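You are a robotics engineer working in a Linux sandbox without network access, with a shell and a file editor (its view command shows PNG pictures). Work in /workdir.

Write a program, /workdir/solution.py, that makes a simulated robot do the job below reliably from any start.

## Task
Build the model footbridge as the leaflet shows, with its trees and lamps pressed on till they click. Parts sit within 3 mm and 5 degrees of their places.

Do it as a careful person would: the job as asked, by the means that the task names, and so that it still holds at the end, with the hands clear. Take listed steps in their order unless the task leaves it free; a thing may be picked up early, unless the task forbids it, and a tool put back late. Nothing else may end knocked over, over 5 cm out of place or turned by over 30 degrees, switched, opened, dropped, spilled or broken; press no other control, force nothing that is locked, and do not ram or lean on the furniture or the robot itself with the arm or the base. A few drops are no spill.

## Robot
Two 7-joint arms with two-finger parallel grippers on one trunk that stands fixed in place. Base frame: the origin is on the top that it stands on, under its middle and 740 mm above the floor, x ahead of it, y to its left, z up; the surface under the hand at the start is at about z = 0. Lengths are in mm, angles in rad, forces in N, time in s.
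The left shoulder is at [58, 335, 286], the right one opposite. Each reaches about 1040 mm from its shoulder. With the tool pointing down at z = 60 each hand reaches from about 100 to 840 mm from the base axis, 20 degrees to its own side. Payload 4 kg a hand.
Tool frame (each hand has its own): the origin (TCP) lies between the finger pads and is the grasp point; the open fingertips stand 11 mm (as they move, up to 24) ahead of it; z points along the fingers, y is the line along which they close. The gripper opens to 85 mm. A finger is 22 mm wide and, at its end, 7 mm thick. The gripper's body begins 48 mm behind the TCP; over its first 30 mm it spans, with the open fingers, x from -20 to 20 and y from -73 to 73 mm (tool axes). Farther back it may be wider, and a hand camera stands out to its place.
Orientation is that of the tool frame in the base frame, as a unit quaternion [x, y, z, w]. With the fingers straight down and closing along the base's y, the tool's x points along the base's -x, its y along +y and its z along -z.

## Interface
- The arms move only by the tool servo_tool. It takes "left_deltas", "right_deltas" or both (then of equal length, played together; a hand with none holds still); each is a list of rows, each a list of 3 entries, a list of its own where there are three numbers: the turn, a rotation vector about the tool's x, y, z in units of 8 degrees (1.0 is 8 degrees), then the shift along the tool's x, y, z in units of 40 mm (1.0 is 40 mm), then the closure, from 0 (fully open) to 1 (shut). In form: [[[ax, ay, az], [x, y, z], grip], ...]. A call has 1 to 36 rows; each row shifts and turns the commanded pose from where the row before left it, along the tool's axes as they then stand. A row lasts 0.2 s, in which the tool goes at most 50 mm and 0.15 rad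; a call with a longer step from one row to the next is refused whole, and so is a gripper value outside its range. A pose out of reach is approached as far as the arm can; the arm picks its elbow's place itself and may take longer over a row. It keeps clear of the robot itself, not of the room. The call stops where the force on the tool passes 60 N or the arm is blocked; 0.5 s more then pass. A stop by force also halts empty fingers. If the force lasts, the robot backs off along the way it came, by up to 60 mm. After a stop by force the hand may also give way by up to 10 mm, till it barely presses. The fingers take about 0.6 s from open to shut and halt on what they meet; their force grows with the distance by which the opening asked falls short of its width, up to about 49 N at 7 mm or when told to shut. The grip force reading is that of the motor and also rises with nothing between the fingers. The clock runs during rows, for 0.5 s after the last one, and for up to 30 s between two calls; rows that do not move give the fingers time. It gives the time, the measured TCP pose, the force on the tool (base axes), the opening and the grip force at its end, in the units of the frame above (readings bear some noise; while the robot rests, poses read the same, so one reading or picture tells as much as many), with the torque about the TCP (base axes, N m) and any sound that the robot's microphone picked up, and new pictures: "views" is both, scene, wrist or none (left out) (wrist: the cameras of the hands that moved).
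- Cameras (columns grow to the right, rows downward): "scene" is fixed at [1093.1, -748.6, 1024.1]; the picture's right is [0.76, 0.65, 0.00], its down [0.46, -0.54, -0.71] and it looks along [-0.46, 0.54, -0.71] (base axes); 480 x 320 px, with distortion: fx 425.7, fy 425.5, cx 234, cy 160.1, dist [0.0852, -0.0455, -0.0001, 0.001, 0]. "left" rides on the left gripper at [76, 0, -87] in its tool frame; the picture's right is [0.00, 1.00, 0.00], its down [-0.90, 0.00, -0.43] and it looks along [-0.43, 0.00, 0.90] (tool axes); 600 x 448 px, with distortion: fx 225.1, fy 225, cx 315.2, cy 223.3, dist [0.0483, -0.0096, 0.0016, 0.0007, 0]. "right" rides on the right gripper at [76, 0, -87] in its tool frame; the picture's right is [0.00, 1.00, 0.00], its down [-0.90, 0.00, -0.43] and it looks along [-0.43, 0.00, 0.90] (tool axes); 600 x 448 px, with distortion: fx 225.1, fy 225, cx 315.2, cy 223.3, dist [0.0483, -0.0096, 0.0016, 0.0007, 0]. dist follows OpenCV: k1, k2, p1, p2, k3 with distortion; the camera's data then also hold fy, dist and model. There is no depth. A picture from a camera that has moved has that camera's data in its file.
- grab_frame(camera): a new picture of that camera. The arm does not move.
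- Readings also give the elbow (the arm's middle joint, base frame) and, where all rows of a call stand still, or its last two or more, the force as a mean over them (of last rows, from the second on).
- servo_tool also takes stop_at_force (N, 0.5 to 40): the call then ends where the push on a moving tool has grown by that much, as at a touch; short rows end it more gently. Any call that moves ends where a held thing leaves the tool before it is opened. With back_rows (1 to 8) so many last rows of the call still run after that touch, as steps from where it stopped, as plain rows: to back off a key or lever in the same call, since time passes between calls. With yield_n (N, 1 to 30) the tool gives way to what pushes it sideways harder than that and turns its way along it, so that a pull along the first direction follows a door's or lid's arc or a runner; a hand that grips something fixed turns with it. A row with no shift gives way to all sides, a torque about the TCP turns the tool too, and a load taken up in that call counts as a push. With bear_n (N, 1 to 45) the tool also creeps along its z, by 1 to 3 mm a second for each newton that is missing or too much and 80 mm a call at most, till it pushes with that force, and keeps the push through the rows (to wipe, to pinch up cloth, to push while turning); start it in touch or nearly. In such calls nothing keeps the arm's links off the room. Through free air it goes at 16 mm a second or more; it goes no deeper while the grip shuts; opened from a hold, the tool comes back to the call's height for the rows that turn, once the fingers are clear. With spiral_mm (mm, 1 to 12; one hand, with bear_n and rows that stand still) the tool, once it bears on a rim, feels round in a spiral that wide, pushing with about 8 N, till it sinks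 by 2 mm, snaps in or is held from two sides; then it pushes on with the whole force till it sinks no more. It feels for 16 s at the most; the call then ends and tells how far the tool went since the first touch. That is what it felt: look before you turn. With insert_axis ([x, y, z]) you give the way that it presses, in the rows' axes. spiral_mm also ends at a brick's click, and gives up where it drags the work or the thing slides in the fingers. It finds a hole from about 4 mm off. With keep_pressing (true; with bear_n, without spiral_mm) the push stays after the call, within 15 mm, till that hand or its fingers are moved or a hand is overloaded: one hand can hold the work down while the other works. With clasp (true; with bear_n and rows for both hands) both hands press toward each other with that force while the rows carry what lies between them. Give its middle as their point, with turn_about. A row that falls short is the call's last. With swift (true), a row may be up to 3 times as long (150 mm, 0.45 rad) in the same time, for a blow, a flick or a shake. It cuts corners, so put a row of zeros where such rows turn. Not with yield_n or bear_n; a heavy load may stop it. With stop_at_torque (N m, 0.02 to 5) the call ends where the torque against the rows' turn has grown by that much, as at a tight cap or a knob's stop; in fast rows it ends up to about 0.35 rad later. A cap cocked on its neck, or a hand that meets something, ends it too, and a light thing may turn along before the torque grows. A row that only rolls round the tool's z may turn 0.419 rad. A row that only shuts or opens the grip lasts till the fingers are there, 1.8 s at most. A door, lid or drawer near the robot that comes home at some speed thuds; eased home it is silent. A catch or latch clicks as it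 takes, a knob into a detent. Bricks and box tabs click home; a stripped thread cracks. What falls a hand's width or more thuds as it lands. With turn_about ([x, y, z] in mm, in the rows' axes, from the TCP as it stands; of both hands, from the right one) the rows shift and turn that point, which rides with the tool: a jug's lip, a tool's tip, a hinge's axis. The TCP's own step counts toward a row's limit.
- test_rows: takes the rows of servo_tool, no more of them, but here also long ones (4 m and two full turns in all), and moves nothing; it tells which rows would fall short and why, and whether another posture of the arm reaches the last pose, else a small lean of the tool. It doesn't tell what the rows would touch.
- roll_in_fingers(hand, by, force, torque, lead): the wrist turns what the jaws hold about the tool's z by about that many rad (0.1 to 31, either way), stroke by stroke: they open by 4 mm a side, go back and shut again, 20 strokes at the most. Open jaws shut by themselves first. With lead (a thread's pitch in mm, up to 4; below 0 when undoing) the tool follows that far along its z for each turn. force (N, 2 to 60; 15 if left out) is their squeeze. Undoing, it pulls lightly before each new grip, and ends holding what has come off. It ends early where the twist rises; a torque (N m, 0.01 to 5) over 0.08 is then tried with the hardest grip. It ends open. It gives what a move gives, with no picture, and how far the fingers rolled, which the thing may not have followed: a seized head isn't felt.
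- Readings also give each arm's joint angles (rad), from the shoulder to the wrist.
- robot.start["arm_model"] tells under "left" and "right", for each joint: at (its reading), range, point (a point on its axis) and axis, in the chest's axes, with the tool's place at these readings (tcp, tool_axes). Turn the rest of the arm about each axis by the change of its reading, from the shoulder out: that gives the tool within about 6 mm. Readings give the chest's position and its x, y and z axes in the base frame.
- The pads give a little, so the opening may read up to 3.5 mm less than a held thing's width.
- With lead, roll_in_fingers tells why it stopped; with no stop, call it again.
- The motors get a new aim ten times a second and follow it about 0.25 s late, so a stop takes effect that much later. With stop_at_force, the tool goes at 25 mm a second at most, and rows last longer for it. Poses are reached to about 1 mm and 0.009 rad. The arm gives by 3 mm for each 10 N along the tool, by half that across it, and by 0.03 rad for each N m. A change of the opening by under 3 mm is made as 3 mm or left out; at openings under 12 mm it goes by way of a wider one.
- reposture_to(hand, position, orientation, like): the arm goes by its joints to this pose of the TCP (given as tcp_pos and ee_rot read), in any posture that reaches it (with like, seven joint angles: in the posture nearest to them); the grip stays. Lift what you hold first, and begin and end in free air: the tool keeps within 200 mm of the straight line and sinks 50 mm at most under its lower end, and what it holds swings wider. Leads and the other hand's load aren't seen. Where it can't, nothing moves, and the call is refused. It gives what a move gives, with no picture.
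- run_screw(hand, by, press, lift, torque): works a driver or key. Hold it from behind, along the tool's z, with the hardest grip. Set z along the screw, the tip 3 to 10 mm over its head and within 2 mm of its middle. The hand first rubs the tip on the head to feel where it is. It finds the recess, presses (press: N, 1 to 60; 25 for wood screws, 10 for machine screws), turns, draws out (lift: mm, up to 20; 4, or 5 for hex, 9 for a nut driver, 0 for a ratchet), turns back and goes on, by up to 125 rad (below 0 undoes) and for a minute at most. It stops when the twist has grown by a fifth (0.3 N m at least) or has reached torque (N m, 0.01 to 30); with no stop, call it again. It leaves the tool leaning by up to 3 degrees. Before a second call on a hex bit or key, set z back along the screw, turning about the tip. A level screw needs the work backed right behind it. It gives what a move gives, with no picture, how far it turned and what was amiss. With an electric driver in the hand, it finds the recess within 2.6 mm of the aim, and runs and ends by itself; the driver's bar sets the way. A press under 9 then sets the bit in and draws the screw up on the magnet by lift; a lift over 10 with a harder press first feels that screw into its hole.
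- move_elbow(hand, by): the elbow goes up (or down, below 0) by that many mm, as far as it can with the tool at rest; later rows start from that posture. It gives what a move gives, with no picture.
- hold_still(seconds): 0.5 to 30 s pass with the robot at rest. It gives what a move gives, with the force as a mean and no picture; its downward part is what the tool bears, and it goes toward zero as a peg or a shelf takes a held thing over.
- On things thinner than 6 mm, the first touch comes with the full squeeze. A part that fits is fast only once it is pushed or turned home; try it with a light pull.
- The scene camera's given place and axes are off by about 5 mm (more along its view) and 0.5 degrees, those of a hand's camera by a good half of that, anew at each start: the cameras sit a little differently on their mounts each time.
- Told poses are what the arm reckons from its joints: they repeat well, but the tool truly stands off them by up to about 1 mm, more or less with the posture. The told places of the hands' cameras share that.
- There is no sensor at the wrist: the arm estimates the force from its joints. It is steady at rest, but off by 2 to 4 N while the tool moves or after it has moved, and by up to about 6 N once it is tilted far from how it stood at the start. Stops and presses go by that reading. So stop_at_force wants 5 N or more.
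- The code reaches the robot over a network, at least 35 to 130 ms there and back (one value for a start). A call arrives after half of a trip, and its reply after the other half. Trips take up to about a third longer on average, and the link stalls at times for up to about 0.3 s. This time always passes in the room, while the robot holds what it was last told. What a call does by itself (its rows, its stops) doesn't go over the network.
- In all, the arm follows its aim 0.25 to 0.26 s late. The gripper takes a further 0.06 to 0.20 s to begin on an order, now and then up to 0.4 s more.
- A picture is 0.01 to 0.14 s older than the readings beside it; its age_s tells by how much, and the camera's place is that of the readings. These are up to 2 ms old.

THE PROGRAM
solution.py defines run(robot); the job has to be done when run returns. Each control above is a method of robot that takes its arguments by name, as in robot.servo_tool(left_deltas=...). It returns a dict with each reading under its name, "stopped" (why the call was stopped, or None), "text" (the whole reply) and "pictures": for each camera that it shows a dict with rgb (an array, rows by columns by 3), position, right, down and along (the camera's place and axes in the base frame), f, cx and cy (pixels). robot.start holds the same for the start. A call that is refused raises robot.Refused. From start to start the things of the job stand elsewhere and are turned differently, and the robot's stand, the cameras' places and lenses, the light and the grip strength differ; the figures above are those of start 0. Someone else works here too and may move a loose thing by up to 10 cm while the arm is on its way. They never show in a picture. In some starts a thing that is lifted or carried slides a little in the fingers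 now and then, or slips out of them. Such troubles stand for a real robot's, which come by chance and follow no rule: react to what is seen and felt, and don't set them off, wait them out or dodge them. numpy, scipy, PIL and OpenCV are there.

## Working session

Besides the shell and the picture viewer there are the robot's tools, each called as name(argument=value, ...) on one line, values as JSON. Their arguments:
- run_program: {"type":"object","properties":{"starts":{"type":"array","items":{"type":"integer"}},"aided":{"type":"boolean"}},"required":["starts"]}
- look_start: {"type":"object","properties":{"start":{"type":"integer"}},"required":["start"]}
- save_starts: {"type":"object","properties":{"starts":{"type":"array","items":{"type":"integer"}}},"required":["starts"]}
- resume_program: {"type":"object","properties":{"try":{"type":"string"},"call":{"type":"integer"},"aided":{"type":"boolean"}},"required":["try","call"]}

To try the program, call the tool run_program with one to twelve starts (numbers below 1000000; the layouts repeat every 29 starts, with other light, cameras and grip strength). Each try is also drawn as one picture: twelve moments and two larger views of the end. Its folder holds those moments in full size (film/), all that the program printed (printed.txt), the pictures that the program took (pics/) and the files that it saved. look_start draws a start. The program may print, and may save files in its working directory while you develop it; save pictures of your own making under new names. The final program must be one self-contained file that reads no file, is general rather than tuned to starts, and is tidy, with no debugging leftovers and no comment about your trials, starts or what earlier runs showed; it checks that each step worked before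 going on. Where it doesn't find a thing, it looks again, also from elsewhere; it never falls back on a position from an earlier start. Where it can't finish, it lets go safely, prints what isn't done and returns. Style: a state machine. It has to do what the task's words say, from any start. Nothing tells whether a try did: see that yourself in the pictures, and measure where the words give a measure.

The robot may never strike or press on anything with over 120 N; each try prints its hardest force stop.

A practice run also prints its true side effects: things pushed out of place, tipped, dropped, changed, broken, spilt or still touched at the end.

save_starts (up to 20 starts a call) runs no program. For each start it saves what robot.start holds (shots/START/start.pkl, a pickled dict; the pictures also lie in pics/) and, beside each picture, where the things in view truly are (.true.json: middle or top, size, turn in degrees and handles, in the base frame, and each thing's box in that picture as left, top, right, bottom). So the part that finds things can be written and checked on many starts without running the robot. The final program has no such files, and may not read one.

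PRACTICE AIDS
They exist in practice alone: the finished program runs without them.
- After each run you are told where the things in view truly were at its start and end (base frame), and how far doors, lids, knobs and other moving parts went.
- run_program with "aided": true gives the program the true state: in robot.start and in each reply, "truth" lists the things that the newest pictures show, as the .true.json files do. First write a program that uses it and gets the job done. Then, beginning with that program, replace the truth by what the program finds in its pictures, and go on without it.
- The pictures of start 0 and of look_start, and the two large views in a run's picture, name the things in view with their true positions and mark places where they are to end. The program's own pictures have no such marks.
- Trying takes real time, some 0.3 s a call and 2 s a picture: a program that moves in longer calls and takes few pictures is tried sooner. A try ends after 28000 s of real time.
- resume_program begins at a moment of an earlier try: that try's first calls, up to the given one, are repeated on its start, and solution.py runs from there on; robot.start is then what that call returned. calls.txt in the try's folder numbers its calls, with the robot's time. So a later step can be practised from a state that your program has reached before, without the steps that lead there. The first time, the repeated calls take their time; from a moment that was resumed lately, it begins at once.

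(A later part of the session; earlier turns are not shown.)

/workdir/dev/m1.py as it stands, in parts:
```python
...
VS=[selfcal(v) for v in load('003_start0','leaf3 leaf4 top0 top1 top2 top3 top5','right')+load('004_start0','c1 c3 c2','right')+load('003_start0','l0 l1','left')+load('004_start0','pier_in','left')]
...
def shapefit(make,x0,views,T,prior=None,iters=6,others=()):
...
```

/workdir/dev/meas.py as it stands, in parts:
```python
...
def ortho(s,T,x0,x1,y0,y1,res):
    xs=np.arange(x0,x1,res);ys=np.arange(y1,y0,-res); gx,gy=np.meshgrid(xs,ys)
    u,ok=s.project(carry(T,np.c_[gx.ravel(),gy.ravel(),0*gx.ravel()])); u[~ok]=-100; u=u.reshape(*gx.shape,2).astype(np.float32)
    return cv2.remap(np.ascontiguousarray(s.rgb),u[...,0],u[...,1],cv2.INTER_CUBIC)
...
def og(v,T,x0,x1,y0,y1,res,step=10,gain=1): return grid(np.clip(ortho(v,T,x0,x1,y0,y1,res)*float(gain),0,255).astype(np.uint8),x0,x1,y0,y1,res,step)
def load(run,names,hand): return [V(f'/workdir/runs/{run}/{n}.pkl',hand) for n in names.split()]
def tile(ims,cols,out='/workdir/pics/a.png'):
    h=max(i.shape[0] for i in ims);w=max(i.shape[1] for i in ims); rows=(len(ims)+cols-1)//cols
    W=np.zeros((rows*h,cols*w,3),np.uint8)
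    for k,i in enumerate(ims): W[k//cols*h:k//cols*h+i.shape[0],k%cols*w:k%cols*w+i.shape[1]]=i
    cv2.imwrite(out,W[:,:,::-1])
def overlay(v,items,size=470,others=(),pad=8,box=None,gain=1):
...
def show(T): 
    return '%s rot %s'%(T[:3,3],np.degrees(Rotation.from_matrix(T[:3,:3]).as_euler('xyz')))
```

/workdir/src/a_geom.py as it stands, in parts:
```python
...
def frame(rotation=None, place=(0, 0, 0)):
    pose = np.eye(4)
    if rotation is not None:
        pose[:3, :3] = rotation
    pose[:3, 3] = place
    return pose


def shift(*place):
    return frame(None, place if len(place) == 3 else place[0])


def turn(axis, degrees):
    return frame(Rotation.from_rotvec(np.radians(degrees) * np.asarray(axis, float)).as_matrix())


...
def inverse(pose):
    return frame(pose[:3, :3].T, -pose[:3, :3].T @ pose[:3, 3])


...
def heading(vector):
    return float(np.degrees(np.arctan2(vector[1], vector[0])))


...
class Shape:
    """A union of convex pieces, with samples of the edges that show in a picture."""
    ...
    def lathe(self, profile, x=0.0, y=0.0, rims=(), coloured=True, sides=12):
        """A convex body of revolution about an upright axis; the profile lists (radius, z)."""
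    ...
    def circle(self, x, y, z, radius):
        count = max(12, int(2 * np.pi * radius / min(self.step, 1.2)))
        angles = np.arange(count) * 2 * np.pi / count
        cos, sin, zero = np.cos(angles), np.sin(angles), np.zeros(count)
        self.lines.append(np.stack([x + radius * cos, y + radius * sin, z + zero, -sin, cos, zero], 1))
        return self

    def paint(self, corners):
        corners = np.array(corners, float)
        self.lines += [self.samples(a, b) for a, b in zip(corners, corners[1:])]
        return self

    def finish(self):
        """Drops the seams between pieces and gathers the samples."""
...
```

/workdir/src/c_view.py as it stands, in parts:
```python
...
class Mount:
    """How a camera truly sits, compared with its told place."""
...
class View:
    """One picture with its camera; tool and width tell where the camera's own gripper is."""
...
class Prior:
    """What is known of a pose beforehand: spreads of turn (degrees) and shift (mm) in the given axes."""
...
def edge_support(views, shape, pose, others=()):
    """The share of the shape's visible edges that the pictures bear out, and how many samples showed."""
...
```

View /workdir/pics/a.png

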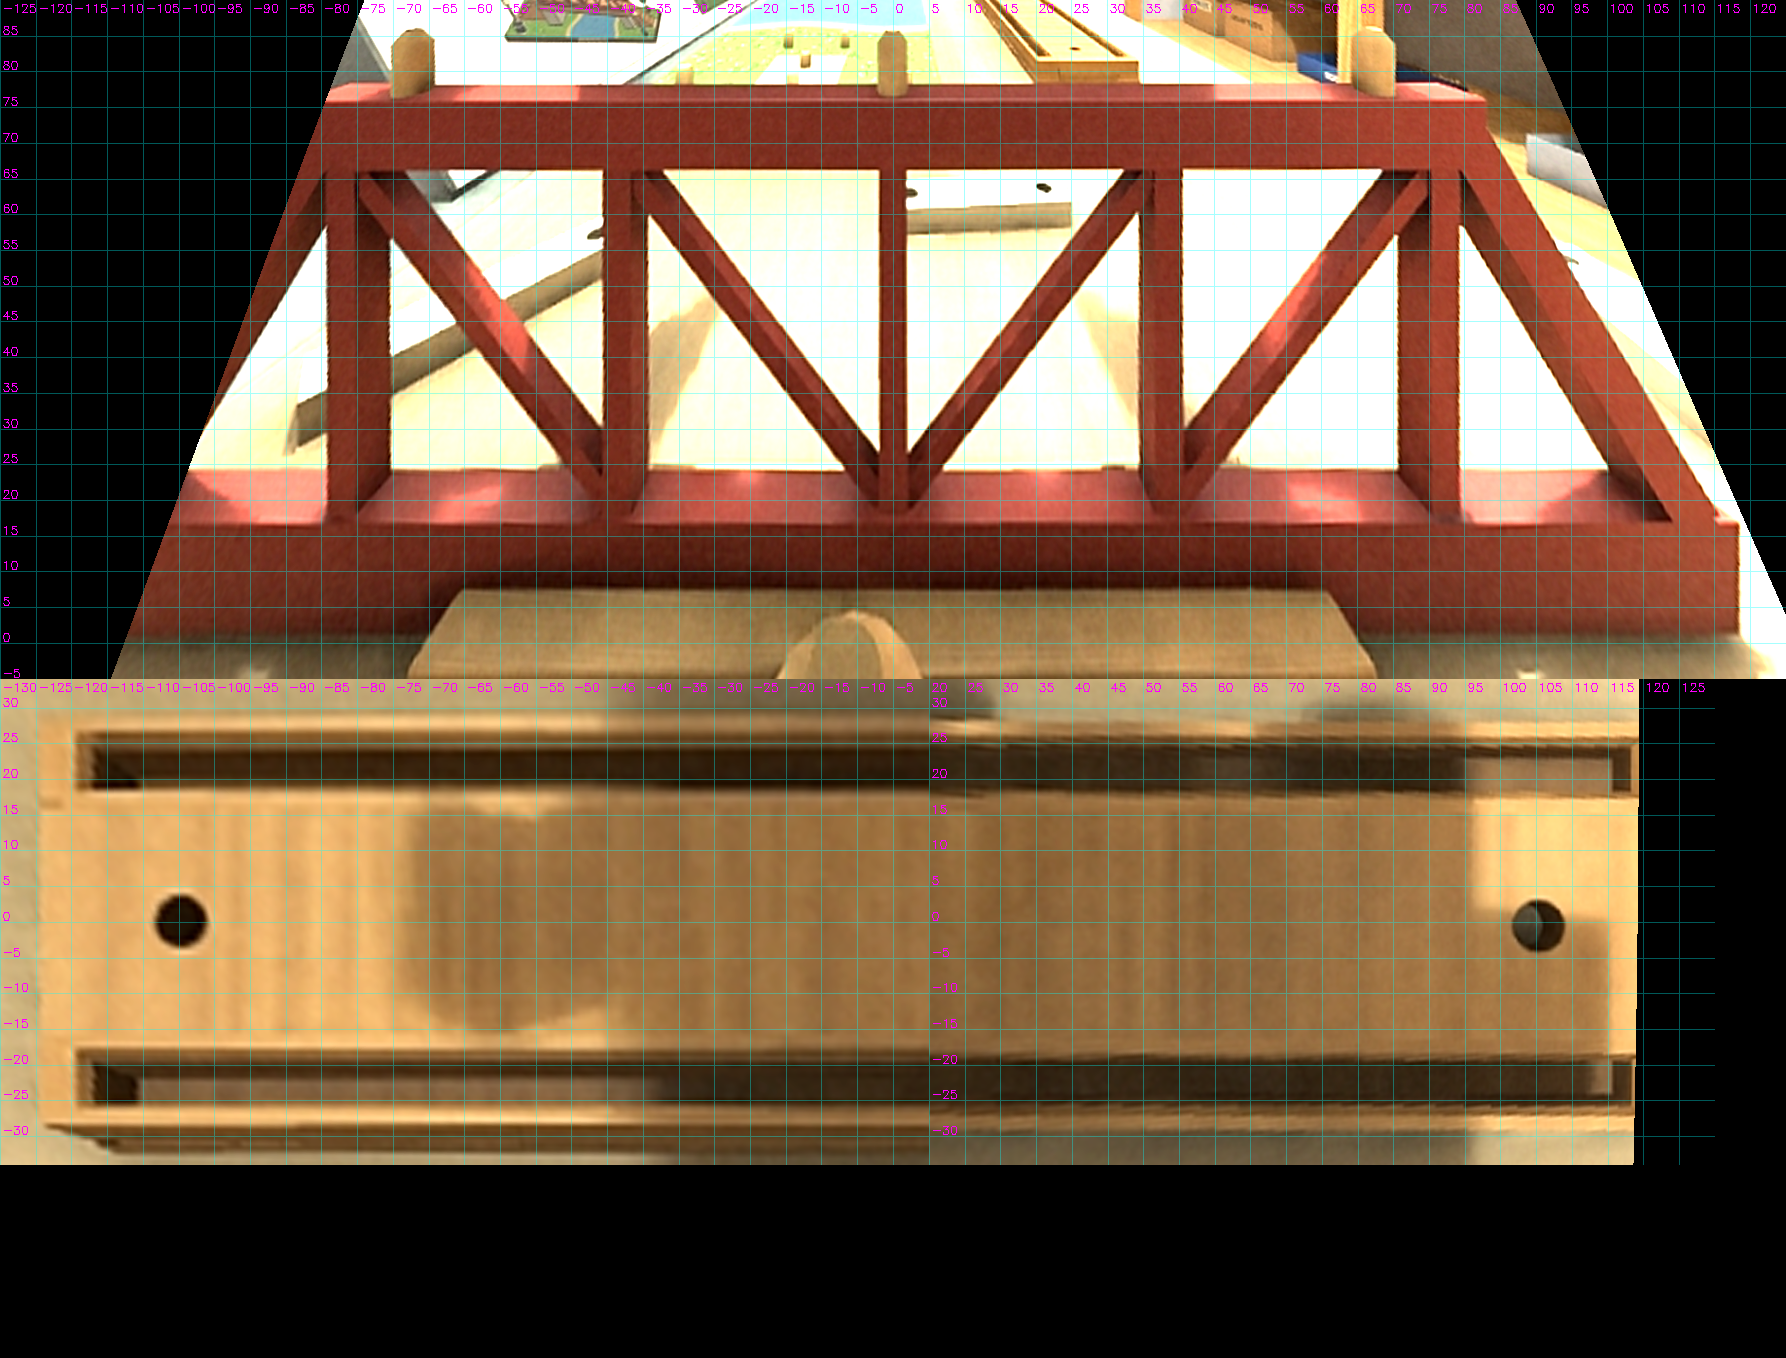

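```bash
cd /workdir; cat > dev/m3.py <<'E'
__name__='x'
exec(open('/workdir/dev/m1.py').read())
allv={v.name:v for v in VS}
for v in load('003_start0','top4 top6','right')+load('003_start0','l2 l3 l4 l5','left')+load('004_start0','c0 c4 pier_under pier_side','right')+load('004_start0','pier_pre','left'): allv[v.name]=v
A=allv
if 1:
    TREE=shift(457,193,26)@turn(Z,-175)
    ims=[og(A['l1'],TREE@turn(Z,90),-55,55,-20,20,0.125,5,1.5),og(A['top2'],TREE@turn(Z,90),-55,55,-20,20,0.125,5,1.5)]
    for n,(x,y) in (('pier_in',(625,105)),('top3',(625,105))):
        v=A[n]; d=v.eye-[x,y,0]; L=shift(x,y,12)@turn(Z,heading(d))@turn(Y,-90)@turn(Z,0)
        ims.append(og(v,L,-15,95,-20,20,0.125,5,1.5))
    S=shift(311,221,34)@turn(Z,60)
    ims.append(og(A['l3'],S,-55,55,-32,32,0.125,5,1.2))
    ims.append(og(A['leaf4'],S,-55,55,-32,32,0.125,5,1.2))
    tile(ims,2)
E
python3 dev/m3.py
```

```text
(no output)
```

View /workdir/pics/a.png

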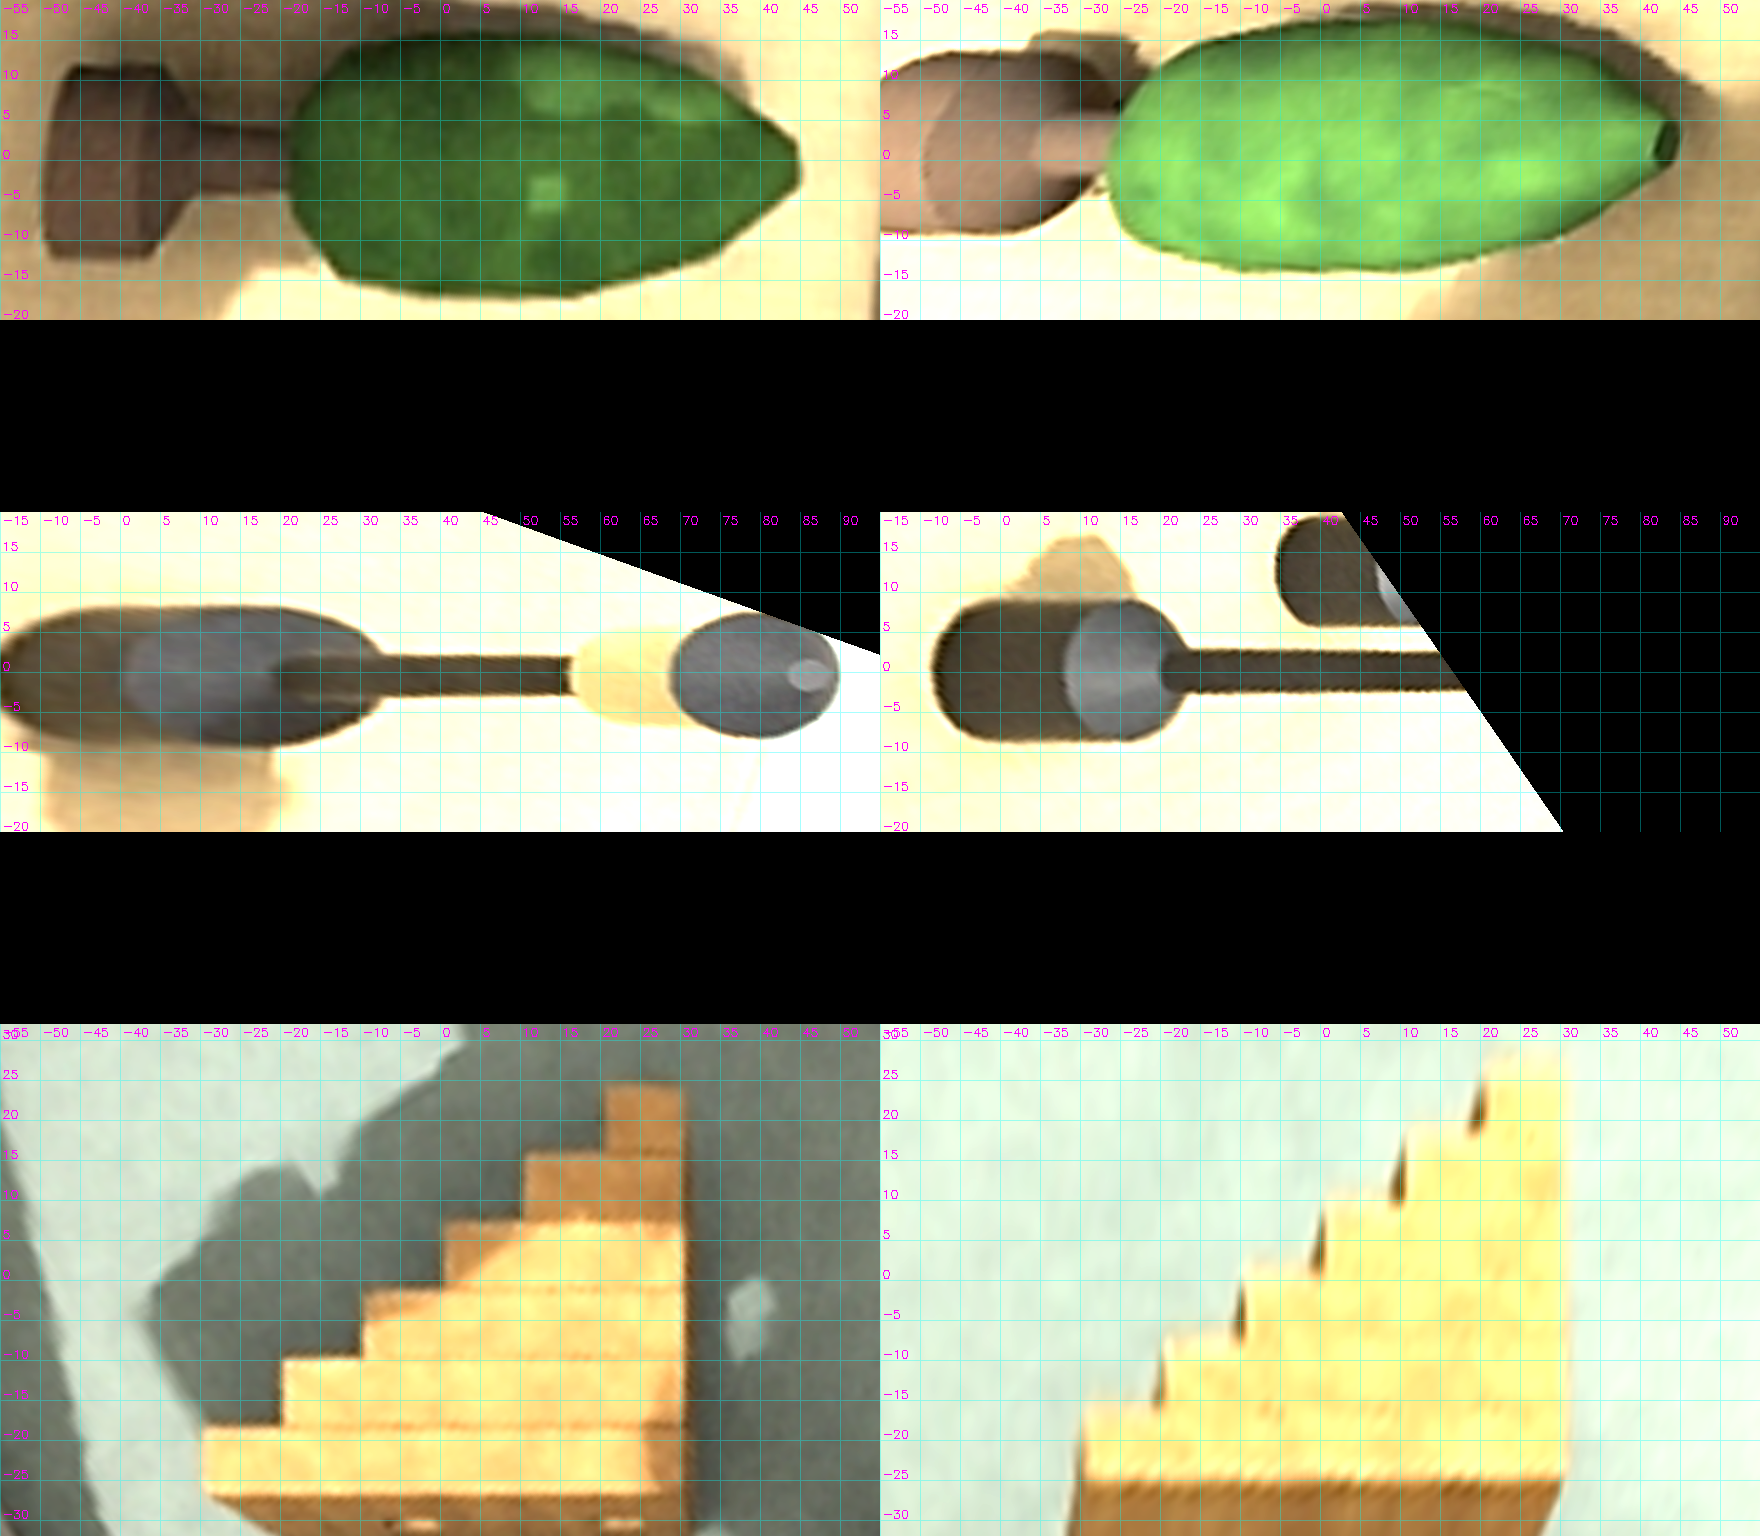

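```bash
cd /workdir; cat > dev/m4.py <<'E'
__name__='x'
exec(open('/workdir/dev/m3.py').read().split('if 1:')[0])
def mktree(p):
    r0,z1,r2,z2,rt,z3,*c=p
    zs=[z3,33,41,51,62,72,81,90]
    return Shape(1).lathe([(r0,0),(r0,z1),(r2,z2)],rims=(0,1),sides=24).lathe([(rt,z2),(rt-.4,z3+1)],sides=24).lathe(list(zip(c,zs)),rims=(7,),sides=24).finish()
T0=shift(457,193,26)@turn(Z,-85)@turn(Y,90)@shift(0,0,-45)
vs=[A[n] for n in 'l1 top2 l2 l0 pier_in'.split()]
x0=[11,12,5,17,4,27,6,11.5,14.5,15.3,14.5,12,8,2.5]
T0=fit(vs,mktree(x0),T0,Prior(T0,5,3),(8,5,3,2))
x,T=shapefit(mktree,x0,vs,T0,Prior(T0,5,3),iters=8); s=mktree(x); print('tree',x,show(T),edge_support(vs,s,T))
ims=[overlay(v,[(s,T)],460,gain=1.3) for v in vs[:3]]
def mklamp(p):
    r0,z1,z2,rp,z3,r3,z4,r4,r5,r6,z6=p
    return Shape(1).lathe([(r0,0),(r0,z1),(rp+.5,z2)],rims=(0,1),sides=24).lathe([(rp,z2),(rp,z3)],sides=24).lathe([(r3,z3),(r4,z4)],rims=(0,),sides=24).lathe([(r5,z4),(r6,z6)],rims=(0,1),sides=24).finish()
x0=[9,15,22,2.5,64,5,78,7,8,2,84]
for y in (105,160):
  T0=shift(625,y,12)
  vs=[A[n] for n in 'pier_in top4 l5 l0 top3 c3'.split()]
  x,T=shapefit(mklamp,x0,vs,T0,Prior(T0,.3,.5),iters=8); s=mklamp(x); print('lamp',x,show(T),edge_support(vs,s,T))
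ims+=[overlay(v,[(s,T)],460,gain=1.3) for v in vs[:1]]
def mkpier(p):
    a,z1,z2,h,r,b=p
    s=Shape(1.5).box(-15,15,-29,29,z2,h).box(-15+a,15-a,-29+a,29-a,z1,z2).box(-15+b,15-b,-29+b,29-b,0,z1)
    s.lathe([(3,h),(3,46),(2,48)],rims=(2,),sides=24)
    return s.circle(0,17,0,r).circle(0,-17,0,r).finish()
x0=[1,12,31,36,3.6,0.3]
T0=shift(519,297,12)@turn(Z,95); vs=[A[n] for n in 'l1 l2 l4 l0'.split()]
x,T=shapefit(mkpier,x0,vs,T0,Prior(T0,1,1),iters=8); s=mkpier(x); print('pier',x,show(T),edge_support(vs,s,T))
ims+=[overlay(v,[(s,T)],460,gain=1.3) for v in vs[:2]]
v=A['pier_under']; L=v.last; TL=frame(Rotation.from_quat(L['left_ee_rot']).as_matrix(),L['left_tcp_pos'])
T0=TL@shift(0,0,41)@turn(X,180)@turn(Z,90)
T0=fit([v],s,T0,Prior(T0,3,3),(8,5,3,2))
x,T=shapefit(mkpier,x,[v],T0,Prior(T0,2,2),iters=8); s=mkpier(x); print('pier',x,show(inverse(TL)@T),edge_support([v],s,T))
ims+=[overlay(v,[(s,T)],460,gain=1.3)]
def mkbeam(p):
    y,r,h=p
    return Shape(1).box(-7,7,-29,29,0,h).circle(0,y,h,r).circle(0,-y,h,r).finish()
T0=shift(405,-334,12)@turn(Z,140); vs=[A[n] for n in 'top6 top0 c1 top5'.split()]
x,T=shapefit(mkbeam,[22,2.7,9],vs,T0,Prior(T0,1,1),iters=8); s=mkbeam(x); print('beam',x,show(T),edge_support(vs,s,T))
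ims+=[overlay(v,[(s,T)],460) for v in vs[:1]]
def mkdeck(p):
    a,b,c,r,x=p
    s=Shape(2).box(-125,125,-29,29,0,15).circle(x,0,15,r).circle(-x,0,15,r)
    for g in(-1,1): s.paint([(-c,g*a,15),(c,g*a,15),(c,g*b,15),(-c,g*b,15),(-c,g*a,15)])
    return s.finish()
T0=shift(610,-70,12)@turn(Z,90); vs=[A[n] for n in 'top3 c3 c2 c4'.split()]
x,T=shapefit(mkdeck,[18,26,119.5,3.6,105],vs,T0,Prior(T0,1,1),iters=8); s=mkdeck(x); print('deck',x,show(T),edge_support(vs,s,T))
ims+=[overlay(A['c3'],[(s,T)],460,box=(318,240,55),gain=1.5),overlay(A['c4'],[(s,T)],460,box=(320,255,55),gain=1.5),overlay(A['top4'],[(s,T)],460,box=(430,170,55),gain=1.5)]
def mkstair(p):
    s=Shape(1.5)
    for i in range(6): s.box(-30+10*i,30,-17,17,8.5*i,8.5*i+8.5)
    return s.circle(p[0],0,0,p[2]).circle(p[1],0,0,p[3]).finish()
T0=shift(311,221,17)@turn(Z,60)@turn(X,-90)@shift(0,0,-25.5); vs=[A[n] for n in 'leaf4 l3 l1'.split()]
T0=fit(vs,mkstair([20,-8,3.6,3.6]),T0,Prior(T0,2,2))
x,T=shapefit(mkstair,[20,-8,3.6,3.6],vs,T0,Prior(T0,1,1),iters=8); s=mkstair(x); print('stair',x,show(T),edge_support(vs,s,T))
ims+=[overlay(v,[(s,T)],460) for v in vs[:1]]
tile(ims,4)
E
python3 dev/m4.py
```

```text
tree [10.95 11.09  4.07 16.03  4.15 27.33  4.95 12.35 14.72 15.17 15.16 12.95  9.44  2.97] [454.09 238.92  28.93] rot [121.59  87.47  35.99] (np.float64(0.6707170972318386), 1331)
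lamp [ 8.97 15.72 21.65  2.69 64.25  5.04 77.8   7.42  7.98  1.98 83.95] [625.09 105.4   12.07] rot [-0.24 -0.21  0.  ] (np.float64(0.6233000557794626), 1209)
lamp [ 8.81 15.83 22.    2.57 64.59  6.04 79.28  6.02  7.94  1.81 85.26] [625.57 160.23  12.28] rot [-0.06  0.02 -0.  ] (np.float64(0.6869263649438163), 940)
pier [ 0.89 11.03 31.6  35.4   3.6   0.01] [519.59 297.01  14.23] rot [ 0.17 -0.37 95.13] (np.float64(0.4718158154847353), 1374)
pier [ 0.04 11.43 31.89 34.32  3.31 -0.08] [ 3.33 -1.19 44.67] rot [-177.22    0.49  -90.8 ] (np.float64(0.6225907715086969), 240)
beam [22.4   2.57  8.48] [ 405.18 -334.39   12.96] rot [ -0.03   0.16 140.19] (np.float64(0.7709418737396118), 1008)
deck [ 18.22  26.44 119.35   3.54 105.15] [610.35 -69.45  12.8 ] rot [-1.27  0.27 90.06] (np.float64(0.6955275513316134), 3074)
stair [20.09 -7.99  3.42  3.13] [332.91 209.06  17.27] rot [-89.65   0.19  60.36] (np.float64(0.6900804037193675), 959)
```

View /workdir/pics/a.png

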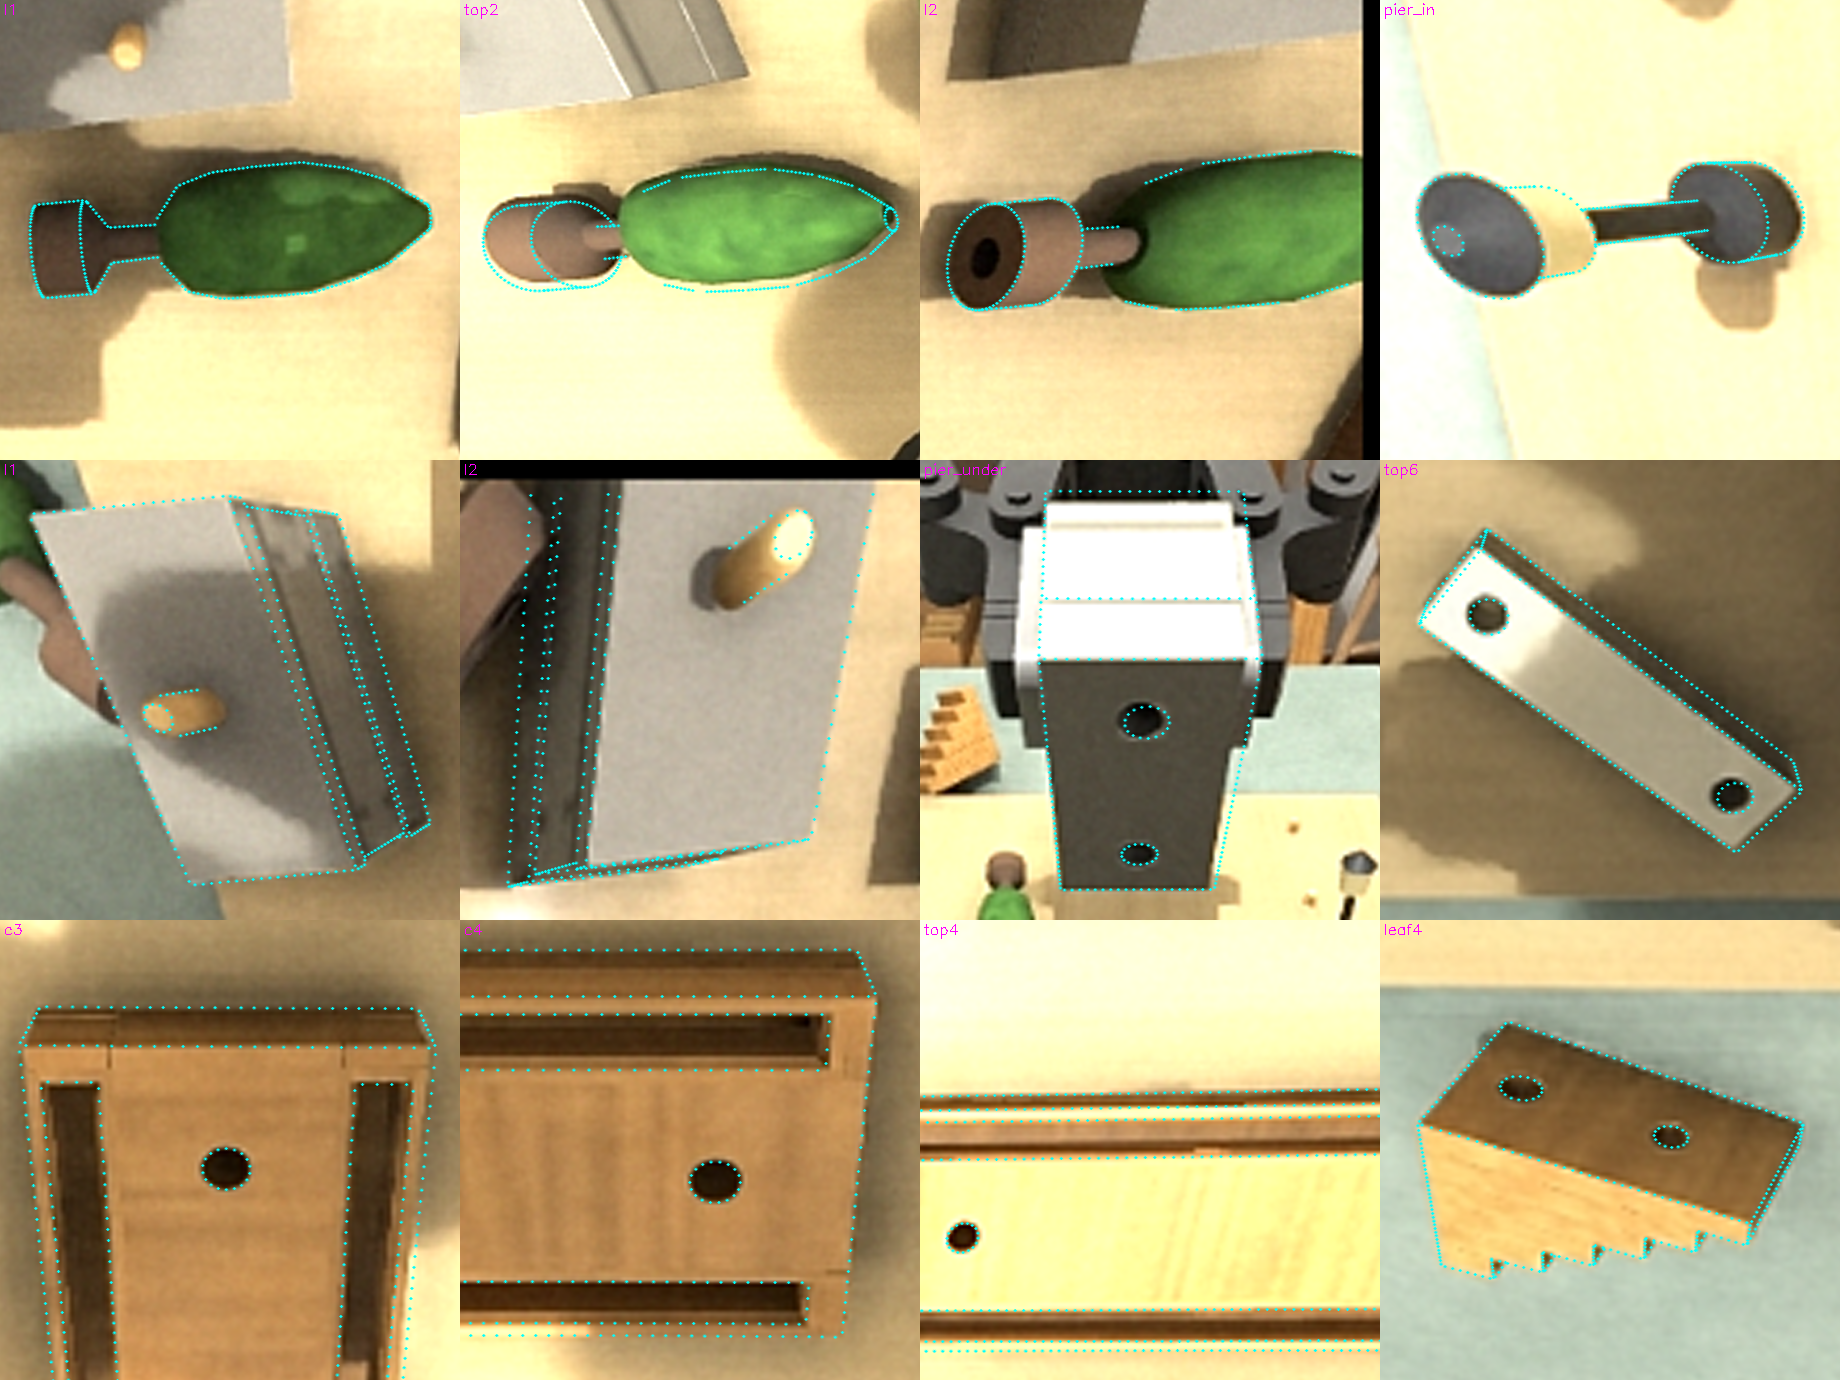

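```bash
cd /workdir; cat > dev/m5.py <<'E'
__name__='x'
exec(open('/workdir/dev/m3.py').read().split('if 1:')[0])
v=A['top1']; im=ortho(v,BASE@shift(0,0,12),-100,100,-70,70,0.25).astype(float)
b=im[...,2]-im[...,0]; g=im[...,1]-im[...,0]
ys=np.arange(70,-70,-.25); out=[]
for r in range(50,550,4):
    row=b[r]; i=np.where(row>15)[0]
    gl=np.where(g[r,:i[0]-12]>12)[0]; gr=np.where(g[r,i[-1]+12:]>12)[0]
    out.append([ys[r],-100+.25*i[0],-100+.25*i[-1],-100+.25*gl[-1],-100+.25*(gr[0]+i[-1]+12)])
out=np.array(out)
from scipy.optimize import least_squares
for k in range(1,5):
    best=min((least_squares(lambda p:p[0]+p[1]*np.sin(out[:,0]/p[2]+p[3])-out[:,k],[out[:,k].mean(),7,20,ph],loss='soft_l1',f_scale=.3) for ph in range(6)),key=lambda r:r.cost)
    print(best.x,np.std(best.fun))
import json
ims=[]
for s in (1,9,25,11,17,24):
    d=pickle.load(open(f'/workdir/shots/{s}/start.pkl','rb')); w=View(d['pictures']['right'],Mount())
    t=[t for t in json.load(open(f'/workdir/shots/{s}/pics/000_scene.true.json'))['things'] if 'baseb' in t['name']][0]
    ims.append(ortho(w,shift(*t['centre'][:2],28)@turn(Z,t['yaw']),-220,220,-85,85,0.7))
tile(ims,3,'/workdir/pics/b.png')
BD=shift(525,-70,12)@turn(Z,90)
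ims=[og(A['top5'],BD@shift(0,0,8),-420,-260,-170,170,0.5,20),og(A['l5'],BD,150,420,-170,170,0.5,20)]
w=load('003_start0','v0','right')[0]
LF=shift(242,-61,0)@turn(Z,89)@shift(0,-96.5,0)@turn(X,54)
ims.append(og(A['top5'],BD@shift(0,0,-12),-640,-260,140,480,0.55,20))
ims2=[og(load('003_start0','leaf0','right')[0],LF,-240,240,-20,350,0.6,20)]
d=pickle.load(open(f'/workdir/shots/0/start.pkl','rb')); w=View(d['pictures']['scene'],Mount())
ims2.append(og(w,BD@shift(0,0,100),-700,-200,100,520,0.68,20))
a=np.hstack([i[:610] for i in ims]); b=np.hstack([i[:610] for i in ims2]); tile([a,b],1)
E
python3 dev/m5.py
```

```text
[-55.86   7.22  19.98   0.64] 0.11606801408124617
[55.93  7.17 20.53  4.92] 0.0931594818654061
[-68.9    7.    19.84   0.65] 3.158569903994568
[68.97  7.27 20.28  4.96] 1.976914586048729
```

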